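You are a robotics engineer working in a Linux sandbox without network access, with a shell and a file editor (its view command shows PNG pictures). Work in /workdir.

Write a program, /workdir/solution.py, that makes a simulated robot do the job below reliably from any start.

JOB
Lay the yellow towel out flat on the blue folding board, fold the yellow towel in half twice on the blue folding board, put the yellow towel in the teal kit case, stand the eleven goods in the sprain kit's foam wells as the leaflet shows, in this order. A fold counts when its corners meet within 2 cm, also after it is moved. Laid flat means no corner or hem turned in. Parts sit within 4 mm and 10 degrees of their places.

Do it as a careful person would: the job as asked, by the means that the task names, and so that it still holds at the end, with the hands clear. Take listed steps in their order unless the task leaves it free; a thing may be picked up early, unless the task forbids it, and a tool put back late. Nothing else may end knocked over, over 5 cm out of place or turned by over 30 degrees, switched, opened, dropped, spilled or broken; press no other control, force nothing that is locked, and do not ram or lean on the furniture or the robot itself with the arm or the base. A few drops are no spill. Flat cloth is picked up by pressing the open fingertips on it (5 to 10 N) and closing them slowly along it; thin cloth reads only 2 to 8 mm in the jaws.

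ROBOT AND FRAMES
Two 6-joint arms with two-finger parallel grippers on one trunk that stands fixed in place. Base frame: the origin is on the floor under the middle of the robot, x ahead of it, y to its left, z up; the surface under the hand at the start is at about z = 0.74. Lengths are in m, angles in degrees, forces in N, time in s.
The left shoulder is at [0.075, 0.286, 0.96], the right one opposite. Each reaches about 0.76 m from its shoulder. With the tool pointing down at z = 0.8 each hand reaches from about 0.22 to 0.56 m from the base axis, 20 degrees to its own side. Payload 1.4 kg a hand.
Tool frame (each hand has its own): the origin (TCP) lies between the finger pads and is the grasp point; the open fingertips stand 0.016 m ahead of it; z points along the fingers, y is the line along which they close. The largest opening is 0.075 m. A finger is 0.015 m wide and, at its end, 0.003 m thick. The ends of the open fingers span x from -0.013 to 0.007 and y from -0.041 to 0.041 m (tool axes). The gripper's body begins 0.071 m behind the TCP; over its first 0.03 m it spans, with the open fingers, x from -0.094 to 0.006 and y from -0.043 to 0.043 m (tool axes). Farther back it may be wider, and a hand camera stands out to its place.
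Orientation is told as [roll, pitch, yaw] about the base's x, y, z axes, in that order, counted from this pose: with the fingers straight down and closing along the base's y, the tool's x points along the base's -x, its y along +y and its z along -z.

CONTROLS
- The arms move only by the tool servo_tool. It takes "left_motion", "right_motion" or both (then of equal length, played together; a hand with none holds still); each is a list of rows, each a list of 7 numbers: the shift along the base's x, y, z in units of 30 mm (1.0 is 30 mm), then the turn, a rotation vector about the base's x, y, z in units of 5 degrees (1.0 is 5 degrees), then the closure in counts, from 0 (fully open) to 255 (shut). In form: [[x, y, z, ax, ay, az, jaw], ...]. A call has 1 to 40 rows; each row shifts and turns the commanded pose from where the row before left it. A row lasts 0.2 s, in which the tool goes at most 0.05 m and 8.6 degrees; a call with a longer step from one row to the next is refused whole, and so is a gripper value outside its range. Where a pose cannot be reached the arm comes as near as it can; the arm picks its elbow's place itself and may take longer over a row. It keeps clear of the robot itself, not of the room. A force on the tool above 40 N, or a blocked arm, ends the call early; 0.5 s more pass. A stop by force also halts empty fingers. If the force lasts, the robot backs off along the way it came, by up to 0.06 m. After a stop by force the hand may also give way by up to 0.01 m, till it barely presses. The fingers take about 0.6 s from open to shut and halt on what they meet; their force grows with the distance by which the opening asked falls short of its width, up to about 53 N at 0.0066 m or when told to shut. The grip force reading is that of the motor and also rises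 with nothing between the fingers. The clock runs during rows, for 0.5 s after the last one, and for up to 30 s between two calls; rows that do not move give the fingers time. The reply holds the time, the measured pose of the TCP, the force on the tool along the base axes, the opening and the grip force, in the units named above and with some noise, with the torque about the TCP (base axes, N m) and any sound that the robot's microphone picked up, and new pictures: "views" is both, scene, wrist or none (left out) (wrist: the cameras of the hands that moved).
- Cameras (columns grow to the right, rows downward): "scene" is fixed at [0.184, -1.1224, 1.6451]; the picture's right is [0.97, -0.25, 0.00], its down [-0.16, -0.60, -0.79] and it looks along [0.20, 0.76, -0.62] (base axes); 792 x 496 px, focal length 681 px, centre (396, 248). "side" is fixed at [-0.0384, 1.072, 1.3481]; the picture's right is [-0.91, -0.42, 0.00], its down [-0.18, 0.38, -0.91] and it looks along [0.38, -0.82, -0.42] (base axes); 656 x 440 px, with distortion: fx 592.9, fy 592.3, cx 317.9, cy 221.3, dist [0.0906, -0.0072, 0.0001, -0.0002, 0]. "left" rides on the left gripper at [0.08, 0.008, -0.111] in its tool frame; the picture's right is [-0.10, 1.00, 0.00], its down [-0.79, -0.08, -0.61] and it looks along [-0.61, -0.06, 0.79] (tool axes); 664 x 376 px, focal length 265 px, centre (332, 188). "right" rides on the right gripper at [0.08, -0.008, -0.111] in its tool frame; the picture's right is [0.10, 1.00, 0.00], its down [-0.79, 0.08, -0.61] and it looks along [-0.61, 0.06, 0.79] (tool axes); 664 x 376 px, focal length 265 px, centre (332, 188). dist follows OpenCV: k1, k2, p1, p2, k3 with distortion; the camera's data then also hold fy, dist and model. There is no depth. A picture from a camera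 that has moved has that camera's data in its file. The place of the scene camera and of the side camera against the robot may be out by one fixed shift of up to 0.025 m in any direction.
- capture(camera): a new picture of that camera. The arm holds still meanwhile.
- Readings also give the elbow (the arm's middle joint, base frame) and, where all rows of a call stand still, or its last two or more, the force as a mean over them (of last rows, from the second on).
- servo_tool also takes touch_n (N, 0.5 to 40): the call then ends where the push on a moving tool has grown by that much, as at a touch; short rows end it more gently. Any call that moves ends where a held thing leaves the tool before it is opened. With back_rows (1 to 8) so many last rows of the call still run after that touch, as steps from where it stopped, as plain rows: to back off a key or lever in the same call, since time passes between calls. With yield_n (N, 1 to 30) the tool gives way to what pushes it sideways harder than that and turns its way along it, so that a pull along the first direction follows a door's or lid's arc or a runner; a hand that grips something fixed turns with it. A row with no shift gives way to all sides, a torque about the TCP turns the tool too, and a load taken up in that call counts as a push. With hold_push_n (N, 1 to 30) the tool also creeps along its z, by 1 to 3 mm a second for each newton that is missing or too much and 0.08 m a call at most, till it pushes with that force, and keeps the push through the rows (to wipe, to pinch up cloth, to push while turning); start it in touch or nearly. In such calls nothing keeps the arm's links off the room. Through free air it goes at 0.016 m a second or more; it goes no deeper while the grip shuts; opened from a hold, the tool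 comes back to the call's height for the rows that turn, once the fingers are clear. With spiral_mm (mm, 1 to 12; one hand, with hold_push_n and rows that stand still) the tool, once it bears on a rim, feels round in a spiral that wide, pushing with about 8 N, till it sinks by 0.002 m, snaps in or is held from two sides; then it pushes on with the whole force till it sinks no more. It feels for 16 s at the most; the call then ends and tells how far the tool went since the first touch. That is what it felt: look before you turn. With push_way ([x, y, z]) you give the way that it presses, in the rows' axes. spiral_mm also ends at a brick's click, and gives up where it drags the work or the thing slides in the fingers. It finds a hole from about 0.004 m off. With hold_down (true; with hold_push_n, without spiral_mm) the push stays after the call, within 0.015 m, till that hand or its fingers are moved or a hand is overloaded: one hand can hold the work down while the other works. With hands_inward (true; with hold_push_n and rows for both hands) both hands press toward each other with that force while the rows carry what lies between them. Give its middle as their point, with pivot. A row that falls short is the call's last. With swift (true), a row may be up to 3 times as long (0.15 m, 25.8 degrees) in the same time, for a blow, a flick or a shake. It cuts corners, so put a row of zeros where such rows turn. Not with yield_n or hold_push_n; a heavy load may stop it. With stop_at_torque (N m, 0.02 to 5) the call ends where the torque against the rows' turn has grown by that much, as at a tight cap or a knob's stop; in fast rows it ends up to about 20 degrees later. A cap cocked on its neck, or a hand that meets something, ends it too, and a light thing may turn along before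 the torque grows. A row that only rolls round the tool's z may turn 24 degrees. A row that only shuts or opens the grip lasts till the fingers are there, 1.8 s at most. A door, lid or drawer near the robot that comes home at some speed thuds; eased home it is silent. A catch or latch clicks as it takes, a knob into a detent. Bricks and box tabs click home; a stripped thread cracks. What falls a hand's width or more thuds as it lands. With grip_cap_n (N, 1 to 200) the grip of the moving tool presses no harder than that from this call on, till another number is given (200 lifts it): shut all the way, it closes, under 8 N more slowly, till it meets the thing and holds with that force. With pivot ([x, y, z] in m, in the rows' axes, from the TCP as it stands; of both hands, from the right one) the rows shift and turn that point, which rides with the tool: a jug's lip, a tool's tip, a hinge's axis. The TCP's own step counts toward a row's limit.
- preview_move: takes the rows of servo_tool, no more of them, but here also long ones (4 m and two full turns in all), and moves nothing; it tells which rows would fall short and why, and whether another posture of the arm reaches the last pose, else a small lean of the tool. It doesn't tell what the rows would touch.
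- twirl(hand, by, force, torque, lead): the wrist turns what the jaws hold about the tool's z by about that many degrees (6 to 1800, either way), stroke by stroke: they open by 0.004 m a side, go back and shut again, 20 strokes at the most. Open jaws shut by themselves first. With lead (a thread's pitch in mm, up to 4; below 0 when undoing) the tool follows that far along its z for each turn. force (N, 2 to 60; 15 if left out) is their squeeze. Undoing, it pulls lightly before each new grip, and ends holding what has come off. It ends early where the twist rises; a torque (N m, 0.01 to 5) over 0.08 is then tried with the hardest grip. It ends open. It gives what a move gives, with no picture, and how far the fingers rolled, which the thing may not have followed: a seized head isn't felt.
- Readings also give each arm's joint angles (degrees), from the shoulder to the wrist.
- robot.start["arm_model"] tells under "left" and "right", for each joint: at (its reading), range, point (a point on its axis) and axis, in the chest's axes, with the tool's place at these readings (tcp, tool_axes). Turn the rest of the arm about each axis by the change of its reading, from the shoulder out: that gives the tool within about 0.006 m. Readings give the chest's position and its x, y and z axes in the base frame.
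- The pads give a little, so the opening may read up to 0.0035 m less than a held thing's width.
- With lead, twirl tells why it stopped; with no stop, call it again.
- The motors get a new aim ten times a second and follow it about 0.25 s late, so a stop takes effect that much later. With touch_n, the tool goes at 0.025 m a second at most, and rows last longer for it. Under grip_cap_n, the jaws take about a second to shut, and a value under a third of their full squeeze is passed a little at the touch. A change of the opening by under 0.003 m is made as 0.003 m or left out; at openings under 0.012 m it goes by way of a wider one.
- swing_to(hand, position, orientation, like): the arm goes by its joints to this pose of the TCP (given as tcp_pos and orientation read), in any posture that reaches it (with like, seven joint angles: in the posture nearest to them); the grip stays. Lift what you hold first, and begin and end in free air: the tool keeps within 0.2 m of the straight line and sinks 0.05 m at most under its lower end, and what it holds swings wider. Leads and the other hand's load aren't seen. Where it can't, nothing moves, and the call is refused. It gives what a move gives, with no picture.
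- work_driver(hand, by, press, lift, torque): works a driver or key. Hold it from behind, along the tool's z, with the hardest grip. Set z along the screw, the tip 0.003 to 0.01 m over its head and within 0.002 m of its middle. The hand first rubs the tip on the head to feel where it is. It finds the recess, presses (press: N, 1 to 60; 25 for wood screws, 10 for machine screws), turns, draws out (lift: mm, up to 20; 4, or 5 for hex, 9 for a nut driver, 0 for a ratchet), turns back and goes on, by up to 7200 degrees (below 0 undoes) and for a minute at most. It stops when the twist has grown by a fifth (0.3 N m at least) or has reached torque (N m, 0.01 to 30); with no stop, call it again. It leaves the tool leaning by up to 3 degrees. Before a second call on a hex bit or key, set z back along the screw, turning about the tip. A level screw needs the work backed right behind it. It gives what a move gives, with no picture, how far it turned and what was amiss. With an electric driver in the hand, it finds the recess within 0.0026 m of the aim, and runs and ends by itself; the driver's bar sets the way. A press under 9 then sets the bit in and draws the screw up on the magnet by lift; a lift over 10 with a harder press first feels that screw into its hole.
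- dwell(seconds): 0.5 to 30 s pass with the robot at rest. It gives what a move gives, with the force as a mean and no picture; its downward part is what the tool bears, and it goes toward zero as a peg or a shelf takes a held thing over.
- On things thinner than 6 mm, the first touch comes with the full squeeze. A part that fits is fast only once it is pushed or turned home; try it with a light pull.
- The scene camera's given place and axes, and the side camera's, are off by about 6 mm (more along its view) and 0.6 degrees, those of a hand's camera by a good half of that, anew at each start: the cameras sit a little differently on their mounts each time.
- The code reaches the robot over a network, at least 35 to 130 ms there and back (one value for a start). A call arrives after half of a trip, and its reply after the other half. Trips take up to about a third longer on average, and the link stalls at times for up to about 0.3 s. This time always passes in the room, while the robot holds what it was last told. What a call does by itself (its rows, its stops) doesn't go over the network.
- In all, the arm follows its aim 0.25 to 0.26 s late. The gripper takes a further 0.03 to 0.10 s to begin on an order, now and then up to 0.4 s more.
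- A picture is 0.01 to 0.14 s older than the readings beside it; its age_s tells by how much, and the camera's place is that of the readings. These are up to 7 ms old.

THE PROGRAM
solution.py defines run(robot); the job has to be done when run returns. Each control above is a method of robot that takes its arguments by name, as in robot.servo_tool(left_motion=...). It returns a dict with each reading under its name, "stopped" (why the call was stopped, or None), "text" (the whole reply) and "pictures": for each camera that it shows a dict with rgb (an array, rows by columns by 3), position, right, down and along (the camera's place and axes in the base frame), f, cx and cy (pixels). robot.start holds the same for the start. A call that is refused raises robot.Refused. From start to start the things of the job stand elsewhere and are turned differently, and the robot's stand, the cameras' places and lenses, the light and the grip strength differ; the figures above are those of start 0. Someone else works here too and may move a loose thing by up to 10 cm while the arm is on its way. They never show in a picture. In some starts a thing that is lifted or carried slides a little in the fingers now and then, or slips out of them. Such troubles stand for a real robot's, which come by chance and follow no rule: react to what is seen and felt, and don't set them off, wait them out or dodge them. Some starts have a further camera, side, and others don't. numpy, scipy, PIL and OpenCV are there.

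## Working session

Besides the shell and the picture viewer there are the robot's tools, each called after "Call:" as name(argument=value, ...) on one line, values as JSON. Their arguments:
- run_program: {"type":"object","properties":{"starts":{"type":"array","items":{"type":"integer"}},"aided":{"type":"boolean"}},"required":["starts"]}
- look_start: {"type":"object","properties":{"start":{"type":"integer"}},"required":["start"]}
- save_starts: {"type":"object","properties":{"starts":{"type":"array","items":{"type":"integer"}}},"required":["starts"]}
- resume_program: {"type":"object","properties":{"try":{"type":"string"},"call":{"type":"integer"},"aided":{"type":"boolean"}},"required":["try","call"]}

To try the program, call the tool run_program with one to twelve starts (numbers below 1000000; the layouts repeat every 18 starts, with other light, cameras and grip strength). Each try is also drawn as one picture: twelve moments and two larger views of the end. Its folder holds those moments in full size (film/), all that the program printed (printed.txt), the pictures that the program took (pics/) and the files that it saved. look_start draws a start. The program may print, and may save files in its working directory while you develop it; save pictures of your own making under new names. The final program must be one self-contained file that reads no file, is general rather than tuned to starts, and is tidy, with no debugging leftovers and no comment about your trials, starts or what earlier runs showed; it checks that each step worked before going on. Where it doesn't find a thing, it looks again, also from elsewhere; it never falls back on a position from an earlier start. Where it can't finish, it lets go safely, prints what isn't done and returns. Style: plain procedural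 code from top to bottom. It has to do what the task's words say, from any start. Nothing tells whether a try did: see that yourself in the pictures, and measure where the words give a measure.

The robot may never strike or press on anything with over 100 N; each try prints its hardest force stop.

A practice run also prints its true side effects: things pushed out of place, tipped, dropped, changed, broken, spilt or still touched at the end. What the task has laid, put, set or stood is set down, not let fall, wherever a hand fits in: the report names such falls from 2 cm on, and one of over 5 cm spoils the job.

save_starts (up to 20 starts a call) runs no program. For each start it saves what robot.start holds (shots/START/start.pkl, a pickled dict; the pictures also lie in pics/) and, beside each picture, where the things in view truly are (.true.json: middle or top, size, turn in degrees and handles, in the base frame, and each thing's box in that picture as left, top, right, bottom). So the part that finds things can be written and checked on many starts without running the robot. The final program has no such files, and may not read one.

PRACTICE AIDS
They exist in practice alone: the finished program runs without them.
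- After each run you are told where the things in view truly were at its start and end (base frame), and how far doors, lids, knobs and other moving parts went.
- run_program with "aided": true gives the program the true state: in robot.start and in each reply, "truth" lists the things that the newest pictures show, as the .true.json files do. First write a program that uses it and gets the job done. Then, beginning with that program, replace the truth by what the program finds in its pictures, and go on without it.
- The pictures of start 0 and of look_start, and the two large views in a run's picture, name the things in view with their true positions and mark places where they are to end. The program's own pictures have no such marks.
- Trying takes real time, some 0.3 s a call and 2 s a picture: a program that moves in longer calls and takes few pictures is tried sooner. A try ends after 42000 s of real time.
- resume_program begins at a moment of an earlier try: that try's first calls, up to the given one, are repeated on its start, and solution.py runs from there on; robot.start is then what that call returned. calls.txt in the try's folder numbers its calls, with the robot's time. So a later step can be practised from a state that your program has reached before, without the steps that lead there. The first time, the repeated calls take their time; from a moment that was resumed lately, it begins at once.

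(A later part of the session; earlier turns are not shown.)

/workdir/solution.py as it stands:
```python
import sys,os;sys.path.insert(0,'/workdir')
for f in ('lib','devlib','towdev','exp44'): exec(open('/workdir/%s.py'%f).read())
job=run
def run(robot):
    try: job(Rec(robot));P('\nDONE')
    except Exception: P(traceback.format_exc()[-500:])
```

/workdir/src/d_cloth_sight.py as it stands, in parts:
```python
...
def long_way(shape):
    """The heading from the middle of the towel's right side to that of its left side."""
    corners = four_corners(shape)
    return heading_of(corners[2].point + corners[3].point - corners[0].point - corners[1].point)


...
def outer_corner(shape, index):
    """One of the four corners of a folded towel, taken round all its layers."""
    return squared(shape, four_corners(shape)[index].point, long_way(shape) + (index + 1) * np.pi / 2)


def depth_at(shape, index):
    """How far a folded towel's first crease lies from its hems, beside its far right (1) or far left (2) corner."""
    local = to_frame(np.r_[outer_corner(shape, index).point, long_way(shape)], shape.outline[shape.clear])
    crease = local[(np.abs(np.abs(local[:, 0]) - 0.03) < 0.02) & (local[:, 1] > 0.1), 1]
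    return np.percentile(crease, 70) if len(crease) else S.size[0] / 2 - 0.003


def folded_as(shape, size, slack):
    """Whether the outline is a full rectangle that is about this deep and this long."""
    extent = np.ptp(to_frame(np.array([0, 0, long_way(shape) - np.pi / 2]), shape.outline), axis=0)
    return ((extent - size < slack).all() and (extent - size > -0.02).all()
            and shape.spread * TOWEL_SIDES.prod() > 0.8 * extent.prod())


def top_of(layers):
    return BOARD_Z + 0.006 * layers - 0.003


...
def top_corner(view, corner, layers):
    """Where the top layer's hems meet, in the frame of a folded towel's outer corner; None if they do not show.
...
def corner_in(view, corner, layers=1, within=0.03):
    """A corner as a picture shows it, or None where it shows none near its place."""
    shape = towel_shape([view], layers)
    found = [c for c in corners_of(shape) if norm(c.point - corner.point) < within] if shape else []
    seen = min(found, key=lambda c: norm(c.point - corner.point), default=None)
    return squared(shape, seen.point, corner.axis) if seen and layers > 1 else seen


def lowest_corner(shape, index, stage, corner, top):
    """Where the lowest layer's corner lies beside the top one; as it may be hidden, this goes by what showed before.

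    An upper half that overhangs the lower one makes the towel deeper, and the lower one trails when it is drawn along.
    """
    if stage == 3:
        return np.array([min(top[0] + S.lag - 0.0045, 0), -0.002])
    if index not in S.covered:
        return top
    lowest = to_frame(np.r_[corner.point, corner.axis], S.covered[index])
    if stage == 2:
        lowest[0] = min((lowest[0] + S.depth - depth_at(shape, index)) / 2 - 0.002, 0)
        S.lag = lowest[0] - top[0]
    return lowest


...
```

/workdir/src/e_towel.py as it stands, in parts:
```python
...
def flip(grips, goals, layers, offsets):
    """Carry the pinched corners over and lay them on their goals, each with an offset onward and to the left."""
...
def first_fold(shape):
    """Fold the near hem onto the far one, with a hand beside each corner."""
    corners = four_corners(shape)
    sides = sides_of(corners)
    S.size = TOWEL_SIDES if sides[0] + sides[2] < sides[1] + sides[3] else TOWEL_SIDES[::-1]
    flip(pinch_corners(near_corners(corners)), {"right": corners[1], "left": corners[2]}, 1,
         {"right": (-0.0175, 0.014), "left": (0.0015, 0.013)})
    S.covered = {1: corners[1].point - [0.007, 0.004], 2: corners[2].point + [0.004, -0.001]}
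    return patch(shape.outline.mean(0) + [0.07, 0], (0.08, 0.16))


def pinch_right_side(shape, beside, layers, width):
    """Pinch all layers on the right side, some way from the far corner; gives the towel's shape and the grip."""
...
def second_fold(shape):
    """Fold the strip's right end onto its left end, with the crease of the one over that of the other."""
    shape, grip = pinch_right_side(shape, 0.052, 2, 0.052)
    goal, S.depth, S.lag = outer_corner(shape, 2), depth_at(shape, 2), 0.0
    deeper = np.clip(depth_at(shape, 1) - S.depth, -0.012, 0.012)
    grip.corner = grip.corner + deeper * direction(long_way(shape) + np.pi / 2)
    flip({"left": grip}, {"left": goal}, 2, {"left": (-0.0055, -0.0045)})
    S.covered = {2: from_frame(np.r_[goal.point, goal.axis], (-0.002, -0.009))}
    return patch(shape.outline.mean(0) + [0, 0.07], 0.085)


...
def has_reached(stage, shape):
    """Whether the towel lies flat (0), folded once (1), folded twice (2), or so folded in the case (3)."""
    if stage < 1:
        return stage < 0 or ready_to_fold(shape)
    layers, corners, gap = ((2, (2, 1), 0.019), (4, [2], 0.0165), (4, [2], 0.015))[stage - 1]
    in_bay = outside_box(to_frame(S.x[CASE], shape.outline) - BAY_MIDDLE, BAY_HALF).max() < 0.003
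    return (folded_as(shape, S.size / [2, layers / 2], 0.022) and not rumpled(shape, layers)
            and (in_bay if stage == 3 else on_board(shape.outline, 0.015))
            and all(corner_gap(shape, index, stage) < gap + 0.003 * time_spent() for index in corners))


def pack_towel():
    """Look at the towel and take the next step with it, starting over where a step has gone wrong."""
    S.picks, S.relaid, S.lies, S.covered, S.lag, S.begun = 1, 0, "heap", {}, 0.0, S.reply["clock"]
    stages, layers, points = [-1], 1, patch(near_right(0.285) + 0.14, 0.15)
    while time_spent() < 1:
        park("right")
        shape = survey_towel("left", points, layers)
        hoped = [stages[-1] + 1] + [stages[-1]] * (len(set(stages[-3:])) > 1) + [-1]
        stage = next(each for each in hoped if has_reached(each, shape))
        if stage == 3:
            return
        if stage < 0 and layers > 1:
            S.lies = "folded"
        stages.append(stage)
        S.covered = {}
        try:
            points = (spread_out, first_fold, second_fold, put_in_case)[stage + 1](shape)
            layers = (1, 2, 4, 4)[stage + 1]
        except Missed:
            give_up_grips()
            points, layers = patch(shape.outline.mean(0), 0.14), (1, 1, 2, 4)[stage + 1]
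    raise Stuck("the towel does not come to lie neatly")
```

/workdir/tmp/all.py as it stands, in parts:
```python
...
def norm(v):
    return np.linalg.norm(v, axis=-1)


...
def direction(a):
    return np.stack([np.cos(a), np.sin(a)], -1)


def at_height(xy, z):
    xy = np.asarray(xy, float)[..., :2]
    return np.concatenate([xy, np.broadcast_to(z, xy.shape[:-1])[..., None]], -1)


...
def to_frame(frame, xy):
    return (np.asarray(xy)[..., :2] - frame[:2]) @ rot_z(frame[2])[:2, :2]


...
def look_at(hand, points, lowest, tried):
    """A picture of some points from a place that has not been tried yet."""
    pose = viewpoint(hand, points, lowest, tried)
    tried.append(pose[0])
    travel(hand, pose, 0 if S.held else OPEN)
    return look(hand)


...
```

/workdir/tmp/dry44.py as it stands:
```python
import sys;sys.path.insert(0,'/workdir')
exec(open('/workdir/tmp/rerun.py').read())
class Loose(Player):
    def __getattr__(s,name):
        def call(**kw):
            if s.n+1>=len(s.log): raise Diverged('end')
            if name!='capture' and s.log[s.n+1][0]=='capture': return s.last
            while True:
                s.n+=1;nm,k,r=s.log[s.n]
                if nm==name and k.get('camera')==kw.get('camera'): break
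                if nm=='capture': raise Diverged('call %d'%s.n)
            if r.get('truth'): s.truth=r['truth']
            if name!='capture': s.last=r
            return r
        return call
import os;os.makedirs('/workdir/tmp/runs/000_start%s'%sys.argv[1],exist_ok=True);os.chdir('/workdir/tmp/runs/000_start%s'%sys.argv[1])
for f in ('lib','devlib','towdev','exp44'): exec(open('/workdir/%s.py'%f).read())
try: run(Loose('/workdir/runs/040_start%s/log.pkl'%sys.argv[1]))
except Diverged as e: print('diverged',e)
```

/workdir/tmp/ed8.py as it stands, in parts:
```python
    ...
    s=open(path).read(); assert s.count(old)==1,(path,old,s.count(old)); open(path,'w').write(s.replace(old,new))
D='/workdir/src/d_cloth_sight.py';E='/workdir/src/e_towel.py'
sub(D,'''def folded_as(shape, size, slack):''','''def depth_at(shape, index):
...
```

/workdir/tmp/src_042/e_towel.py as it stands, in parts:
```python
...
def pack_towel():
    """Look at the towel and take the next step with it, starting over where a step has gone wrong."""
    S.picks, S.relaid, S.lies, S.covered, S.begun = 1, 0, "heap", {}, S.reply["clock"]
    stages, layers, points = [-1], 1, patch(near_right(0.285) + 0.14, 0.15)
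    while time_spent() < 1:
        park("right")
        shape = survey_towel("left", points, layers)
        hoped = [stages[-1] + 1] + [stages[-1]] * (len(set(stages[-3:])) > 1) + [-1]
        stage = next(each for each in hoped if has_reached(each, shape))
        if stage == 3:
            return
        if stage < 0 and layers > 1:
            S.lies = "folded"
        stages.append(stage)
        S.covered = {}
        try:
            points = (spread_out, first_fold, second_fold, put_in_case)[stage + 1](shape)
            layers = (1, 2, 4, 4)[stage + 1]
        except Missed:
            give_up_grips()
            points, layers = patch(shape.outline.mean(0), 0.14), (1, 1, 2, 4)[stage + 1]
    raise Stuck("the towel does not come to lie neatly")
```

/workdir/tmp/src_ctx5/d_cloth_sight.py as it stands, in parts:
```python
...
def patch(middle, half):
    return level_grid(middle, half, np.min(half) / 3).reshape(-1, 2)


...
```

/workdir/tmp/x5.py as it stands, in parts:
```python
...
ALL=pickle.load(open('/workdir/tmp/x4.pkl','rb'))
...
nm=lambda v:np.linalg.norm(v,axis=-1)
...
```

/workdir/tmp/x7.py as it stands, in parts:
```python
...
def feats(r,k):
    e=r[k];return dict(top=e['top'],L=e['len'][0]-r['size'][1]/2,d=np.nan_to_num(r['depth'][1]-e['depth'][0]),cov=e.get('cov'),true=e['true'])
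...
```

```bash
cd /workdir; cat > tmp/ed9.py <<'EOF'
import shutil
for f in('d_cloth_sight.py','e_towel.py'): shutil.copy('/workdir/src/'+f,'/workdir/tmp/045_'+f)
def sub(path, old, new):
    s=open(path).read(); assert s.count(old)==1,(path,old,s.count(old)); open(path,'w').write(s.replace(old,new))
def between(path,a,b,new):
    s=open(path).read();i=s.index(a);j=s.index(b,i) if b else len(s);open(path,'w').write(s[:i]+new+s[j:])
D='/workdir/src/d_cloth_sight.py';E='/workdir/src/e_towel.py'
between(D,'def depth_at(','def folded_as(','''def size_at(shape, index):
    """A folded towel's depth and length, measured beside its far right (1) or far left (2) corner."""
    frame = np.r_[outer_corner(shape, index).point, long_way(shape) - np.pi / 2]
    away = np.abs(to_frame(frame, shape.outline[shape.clear]))
    ends = [away[(np.abs(away[:, 1 - i] - 0.03) < 0.02) & (away[:, i] > 0.1), i] for i in (0, 1)]
    return [np.percentile(end, 70) if len(end) else side / 2 - 0.003 for end, side in zip(ends, S.size)]


''')
between(D,'def lowest_corner(',None,'''def hidden_corners(shape, index, layers, corner):
    """Where the corners of the covered layers lie, in the frame of a folded towel's outer corner.

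    After one fold that is where they last showed. After two, the towel's size tells how far the upper half overhangs.
    """
    if layers == 2:
        return [to_frame(np.r_[corner.point, corner.axis], S.covered[index])] if S.covered else []
    depth, length = size_at(shape, index)
    lowest = np.minimum([0.6 * (S.depth - depth) - 0.006, S.size[1] / 2 - length - 0.012], 0)
    return [lowest, lowest * [1, 0]]


def corner_gap(shape, index, layers):
    """How far apart the layers lie at a corner, after a close look at the top one."""
    corner, tried = outer_corner(shape, index), []
    for _ in range(3):
        view = look_at("left", at_height(patch(corner.point, 0.04), top_of(layers)), BOARD_Z + 0.085, tried)
        corner = corner_in(view, corner, layers) or corner
        top = top_corner(view, corner, layers)
        if top is not None:
            points = np.array([(0, 0), top, *hidden_corners(shape, index, layers, corner)])
            return norm(points[:, None] - points).max()
    return np.inf
''')
between(E,'''    shape, grip = pinch_right_side(shape, 0.052, 2, 0.052)''','''    return patch(shape.outline.mean(0) + [0, 0.07], 0.085)''','''    S.depth = size_at(shape, 2)[0]
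    shape, grip = pinch_right_side(shape, 0.052, 2, 0.052)
    deeper = np.clip(size_at(shape, 1)[0] - size_at(shape, 2)[0], -0.012, 0.012)
    grip.corner = grip.corner + deeper * direction(long_way(shape) + np.pi / 2)
    flip({"left": grip}, {"left": outer_corner(shape, 2)}, 2, {"left": (-0.0055, -0.0045)})
''')
sub(E,'''"right": (-0.0175, 0.014)''','''"right": (-0.022, 0.014)''')
sub(E,'''((2, (2, 1), 0.019), (4, [2], 0.0165), (4, [2], 0.015))''','''((2, (2, 1), 0.0185), (4, [2], 0.015), (4, [2], 0.015))''')
sub(E,'''corner_gap(shape, index, stage) < gap + 0.003 *''','''corner_gap(shape, index, layers) < gap + 0.004 *''')
sub(E,'''    S.picks, S.relaid, S.lies, S.covered, S.lag, S.begun = 1, 0, "heap", {}, 0.0, S.reply["clock"]''','''    S.picks, S.relaid, S.lies, S.covered, S.begun = 1, 0, "heap", {}, S.reply["clock"]''')
EOF
python3 tmp/ed9.py; diff -r tmp/src_042 src
cat > tmp/x14.py <<'EOF'
exec(open('/workdir/tmp/x7.py').read().split("for k in('L4','bay','both')")[0])
def parts(f):
    t=f['top'];low=np.minimum([-6+.6*f['d'],-12-f['L']],0);return [nm(t),nm(low),nm(t-[low[0],0]),nm(t-low)]
for k in('L4','bay'):
    P=np.array([parts(feats(r,k)) for r in ALL if r['run']=='045' and 'T' in r.get(k,{}) and r[k]['shape_ok']]);print(k,len(P),'over 15.6',(P>15.6).mean(0),(P.max(1)>15.6).mean())
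    F=[feats(r,k) for r in ALL if r['run']=='045' and 'T' in r.get(k,{}) and r[k]['shape_ok']];print(' L',np.percentile([f['L'] for f in F],[10,25,50,75,90]),'d',np.percentile([f['d'] for f in F],[10,25,50,75,90]),'top',np.percentile([f['top'] for f in F],[10,25,50,75,90],axis=0).T)
EOF
python3 tmp/x14.py
```

```text
diff -r tmp/src_042/d_cloth_sight.py src/d_cloth_sight.py
110a111,118
> def size_at(shape, index):
>     """A folded towel's depth and length, measured beside its far right (1) or far left (2) corner."""
>     frame = np.r_[outer_corner(shape, index).point, long_way(shape) - np.pi / 2]
>     away = np.abs(to_frame(frame, shape.outline[shape.clear]))
>     ends = [away[(np.abs(away[:, 1 - i] - 0.03) < 0.02) & (away[:, i] > 0.1), i] for i in (0, 1)]
>     return [np.percentile(end, 70) if len(end) else side / 2 - 0.003 for end, side in zip(ends, S.size)]
> 
> 
182a191,202
> def hidden_corners(shape, index, layers, corner):
>     """Where the corners of the covered layers lie, in the frame of a folded towel's outer corner.
> 
>     After one fold that is where they last showed. After two, the towel's size tells how far the upper half overhangs.
>     """
>     if layers == 2:
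>         return [to_frame(np.r_[corner.point, corner.axis], S.covered[index])] if S.covered else []
>     depth, length = size_at(shape, index)
>     lowest = np.minimum([0.6 * (S.depth - depth) - 0.006, S.size[1] / 2 - length - 0.012], 0)
>     return [lowest, lowest * [1, 0]]
> 
> 
184c204
<     """How far apart a close look shows the layers at a corner; the lowest counts where it was seen before the fold."""
---
>     """How far apart the layers lie at a corner, after a close look at the top one."""
191,192c211,212
<             lowest = to_frame(np.r_[corner.point, corner.axis], S.covered[index]) if index in S.covered else top
<             return max(norm(top), norm(lowest), norm(lowest - top) - 0.004)
---
>             points = np.array([(0, 0), top, *hidden_corners(shape, index, layers, corner)])
>             return norm(points[:, None] - points).max()
diff -r tmp/src_042/e_towel.py src/e_towel.py
5c5
< BESIDE, PINCHED, TOWEL_TIME = 0.017, 0.031, 4500
---
> BESIDE, PINCHED, TOWEL_TIME = 0.017, 0.031, 6500
339,340c339,340
< def follow_goals(goals, way, layers, sideways):
<     """Move goals to where the hands' cameras see those corners now: along the way, and some of them sideways too."""
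---
> def follow_goals(goals, way, layers):
>     """Move goals along the way to where the hands' cameras see them now; a single layer's left one sideways too."""
342,343c342,343
<         frame = np.r_[goal.point, way]
<         shift = to_frame(frame, (corner_in(look(hand), goal, layers, 0.035) or goal).point) * [1, hand in sideways]
---
>         frame, sideways = np.r_[goal.point, way], hand == "left" and layers == 1
>         shift = to_frame(frame, (corner_in(look(hand), goal, layers, 0.035) or goal).point) * [1, sideways]
351c351
<     follow_goals(goals, way, layers, ["left"])
---
>     follow_goals(goals, way, layers)
354c354
<         follow_goals(goals, way, layers, [])
---
>         follow_goals(goals, way, layers)
367c367
<          {"right": (-0.0175, 0.014), "left": (0.0015, 0.013)})
---
>          {"right": (-0.022, 0.014), "left": (0.0015, 0.013)})
394c394,395
<     """Fold the strip's right end onto its left end."""
---
>     """Fold the strip's right end onto its left end, with the crease of the one over that of the other."""
>     S.depth = size_at(shape, 2)[0]
396,398c397,399
<     goal = outer_corner(shape, 2)
<     flip({"left": grip}, {"left": goal}, 2, {"left": (-0.0055, -0.0055)})
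<     S.covered = {2: from_frame(np.r_[goal.point, goal.axis], (-0.002, -0.009))}
---
>     deeper = np.clip(size_at(shape, 1)[0] - size_at(shape, 2)[0], -0.012, 0.012)
>     grip.corner = grip.corner + deeper * direction(long_way(shape) + np.pi / 2)
>     flip({"left": grip}, {"left": outer_corner(shape, 2)}, 2, {"left": (-0.0055, -0.0045)})
427c428
<     layers, corners, gap = ((2, (2, 1), 0.019), (4, [2], 0.018), (4, [2], 0.016))[stage - 1]
---
>     layers, corners, gap = ((2, (2, 1), 0.0185), (4, [2], 0.015), (4, [2], 0.015))[stage - 1]
431c432
<             and all(corner_gap(shape, index, layers) < gap + 0.003 * time_spent() for index in corners))
---
>             and all(corner_gap(shape, index, layers) < gap + 0.004 * time_spent() for index in corners))
L4 64 over 15.6 [0.33 0.42 0.38 0.  ] 0.625
 L [-2.98 -1.89  0.43  3.33  5.77] d [-5.08 -3.52 -1.43  1.4   3.15] top [[-11.  -7.  -2.   0.   0.]
 [-18. -15. -13.  -9.  -7.]]
bay 64 over 15.6 [0.25 0.09 0.25 0.08] 0.34375
 L [-8.46 -6.25 -4.06 -1.57  1.41] d [-4.42 -2.51 -0.29  1.78  4.4 ] top [[ -8.7  -4.   -2.   -1.    0. ]
 [-18.7 -15.  -12.  -10.   -8. ]]
```

```bash
cd /workdir; sed -i 's/((2, (2, 1), 0.0185), (4, \[2\], 0.015), (4, \[2\], 0.015))/((2, (2, 1), 0.0185), (4, [2], 0.0155), (4, [2], 0.015))/; s/{"left": (-0.0055, -0.0045)}/{"left": (-0.006, -0.0045)}/' src/e_towel.py
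sed -i "s/('lib','devlib','towdev','exp44')/('lib','devlib','towdev')/; s/runs\/040_start%s\/log/runs\/045_start%s\/log/" tmp/dry44.py
for s in 226 230; do (timeout 550 python3 tmp/dry44.py $s 2>&1 | tail -3 > tmp/dry_$s.txt) & done; wait; for s in 226 230; do cat tmp/dry_$s.txt; grep -E '^\[(L2|L4|bay)|^top|^gap|^stage|DEVERR' tmp/runs/000_start$s/dev.txt | cut -c1-110 | head -24; done
```

```text
diverged call 87
[L2 m5 c74 t170 r-16666666636685526 sp0.50/0.52 v11] [ 15 287] [[575, 197, 21], [568, 184, 7], [615, 455, 3], 
top h1 [0. 0.] true 12 [[0, -12], [-3, 0]]
gap 13.1
top h2 [-11.   2.] true 14 [[3, -9], [-11, -4]]
gap 19.7
stage 1 False
diverged call 239
[L2 m14 c212 t464 r-16666666636685526 sp0.49/0.52 v11] [ 11 302] [[559, 142, 6], [562, 441, 7], [567, 444, 14]
top h1 [1. 1.] true 5 [[-5, -1], [0, 2]]
gap 6.3
top h2 [-7.  1.] true 10 [[2, -11], [-8, -7]]
gap 13.0
stage 1 True
[L4 m15 c235 t499 r-16666666636685526 sp0.25/0.27 v11] [ 7 16] [[567, 426, 23], [568, 425, 3], [574, 429, 9], 
top h3 [ -5. -13.] true 15 [[-2, -14], [4, -10], [2, 1], [-3, -13]]
gap 16.8
stage 2 False
stage 1 False
```

```bash
cd /workdir; cat src/*.py > solution.py; cp solution.py solution_046.py; python3 -m py_compile solution.py && wc -l solution.py; python3 -m pyflakes solution.py 2>&1 | head; awk 'length>122' solution.py | wc -l; grep -nE 'open\(|pickle|truth|print\(|start [0-9]|TODO|DEV' solution.py; python3 - <<'EOF'
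import ast,re
s=open('/workdir/solution.py').read();t=ast.parse(s)
names=[n.name for n in t.body if isinstance(n,(ast.FunctionDef,ast.ClassDef))]+[x.id for n in t.body if isinstance(n,ast.Assign) for tt in n.targets for x in ast.walk(tt) if isinstance(x,ast.Name)]
print('unused',[n for n in names if len(re.findall(r'\b'+n+r'\b',s))<2]);print('dups',{n for n in names if names.count(n)>1})
EOF
```

```text
2568 solution.py
python3.13: No module named pyflakes
0
2567:        print(f"Not done: {' and '.join(undone)} ({trouble}).")
unused []
dups set()
```

```bash
cd /workdir; ls -la solution.py solution_046.py solution_042.py; cmp solution.py solution_046.py && echo same; wc solution.py; python3 -m py_compile solution.py && echo compiled; cat tmp/judge043.py; ls tries 2>/dev/null | tail -5; ls
```

```text
-rw-r--r-- 1 agent agent 126035 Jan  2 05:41 solution.py
-rw-r--r-- 1 agent agent 124899 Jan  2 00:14 solution_042.py
-rw-r--r-- 1 agent agent 126035 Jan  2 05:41 solution_046.py
same
  2568  16149 126035 solution.py
compiled
import numpy as np
W={'b':[(.135,.0795),(.135,.0265)],'c':[(.135,-.0265)],'j':[(.135,-.0787)],'r':[(.076,.0795),(.076,.0265)],'x':[(.076,-.0177)],'v':[(.0911,-.0568),(.0911,-.0878),(.0611,-.0568),(.0611,-.0878)]}
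R={
136:("458 76 753 455 84 747 464 65 763 460 80 759","453 7 -92","590 81 588 28 586 -25 584 -78 528 30 529 84 528 -14 541 -85 512 -53 543 -54 511 -84",-92),
137:("335 32 752 348 28 761 343 12 774 330 30 747","324 -33 -92","460 -12 460 42 458 -65 455 -118 402 43 400 -10 398 -52 383 -93 381 -123 413 -92 411 -123",88),
138:("423 -20 747 421 -7 752 421 -14 758 418 -18 769","415 -88 -95","556 -21 551 -74 547 -128 543 -180 498 -17 493 -70 488 -113 500 -153 468 -182 471 -151 497 -183",85),
139:("432 -29 758 432 -34 765 424 -28 747 417 -33 756","434 -100 -85","562 -9 567 -62 572 -114 575 -168 501 -14 506 -67 511 -110 530 -149 533 -181 502 -183 500 -152",95),
140:("472 27 764 466 22 753 464 16 747 462 17 766","458 -49 -100","604 7 595 -46 586 -99 576 -150 536 -36 545 16 529 -79 509 -116 504 -147 532 -150 539 -121",80),
141:("371 26 747 367 38 752 376 33 755 372 35 767","368 -37 -89","501 44 502 -8 504 -63 504 -113 444 -11 443 43 444 -53 460 -92 461 -123 430 -94 432 -125",-89),
142:("394 -13 755 399 -25 764 371 -20 747 379 -18 754","388 -91 -92","524 -15 522 -69 522 -121 521 -172 465 -15 464 -68 462 -110 476 -181 447 -182 476 -150 447 -151",-92),
143:("389 74 748 379 67 771 386 80 768 387 68 754","403 -4 -89","538 24 537 77 539 -30 540 -83 479 23 478 76 479 -20 496 -90 465 -61 466 -91 495 -60",90),
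144:("461 -100 773 451 -94 747 451 -89 754 457 -85 759","448 -154 -90","584 -74 582 -126 584 -181 582 -231 523 -126 522 -74 524 -170 509 -211 540 -241 509 -241 540 -210",-89),
145:("386 -43 767 382 -32 758 385 -34 753 386 -34 747","390 -111 -83","520 -69 514 -16 528 -123 534 -175 463 -77 456 -26 468 -121 458 -162 461 -192 487 -157 490 -188",97),
146:("444 82 767 444 83 752 443 78 747 445 70 770","437 9 -95","578 77 573 24 569 -29 566 -82 520 80 515 29 511 -15 492 -84 523 -55 520 -86 494 -53",85),
147:("311 103 747 319 90 767 314 103 766 309 105 755","319 25 -89","453 55 452 106 454 1 456 -53 392 105 394 51 395 9 383 -63 411 -30 382 -31 412 -61",-89)}
n=lambda s:np.array(s.split(),float)
for s,(c,k,g,y) in R.items():
    c3=n(c).reshape(4,3);c=c3[:,:2];k=n(k);g=n(g).reshape(11,2);a=np.radians(k[2]+90);L=(g-k[:2])@np.array([[np.cos(a),-np.sin(a)],[np.sin(a),np.cos(a)]])
    e=[np.linalg.norm(np.array(W[t])*1000-p,axis=1).min() for t,p in zip('bbcjrrxvvvv',L)]
    print(s,'corners xy %.1f'%np.linalg.norm(c[:,None]-c,axis=2).max(),'3d %.1f'%np.linalg.norm(c3[:,None]-c3,axis=2).max(),'worst good %.1f mm'%max(e),'box turn %d'%((y-k[2]+90)%180-90))
__pycache__
brief.py
calls.py
carrydev.py
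dev.py
dev_stub.py
devlib.py
exp27.py
exp29.py
exp32.py
exp34.py
exp35.py
exp44.py
fake.py
gl.py
gooddev.py
harness.py
joints.py
lib.py
maps.py
offline.py
pics
replay.py
runs
shots
solution.py
solution_031.py
solution_042.py
solution_046.py
src
start0
tb.py
tile.py
tmp
towdev.py
viz.py
```

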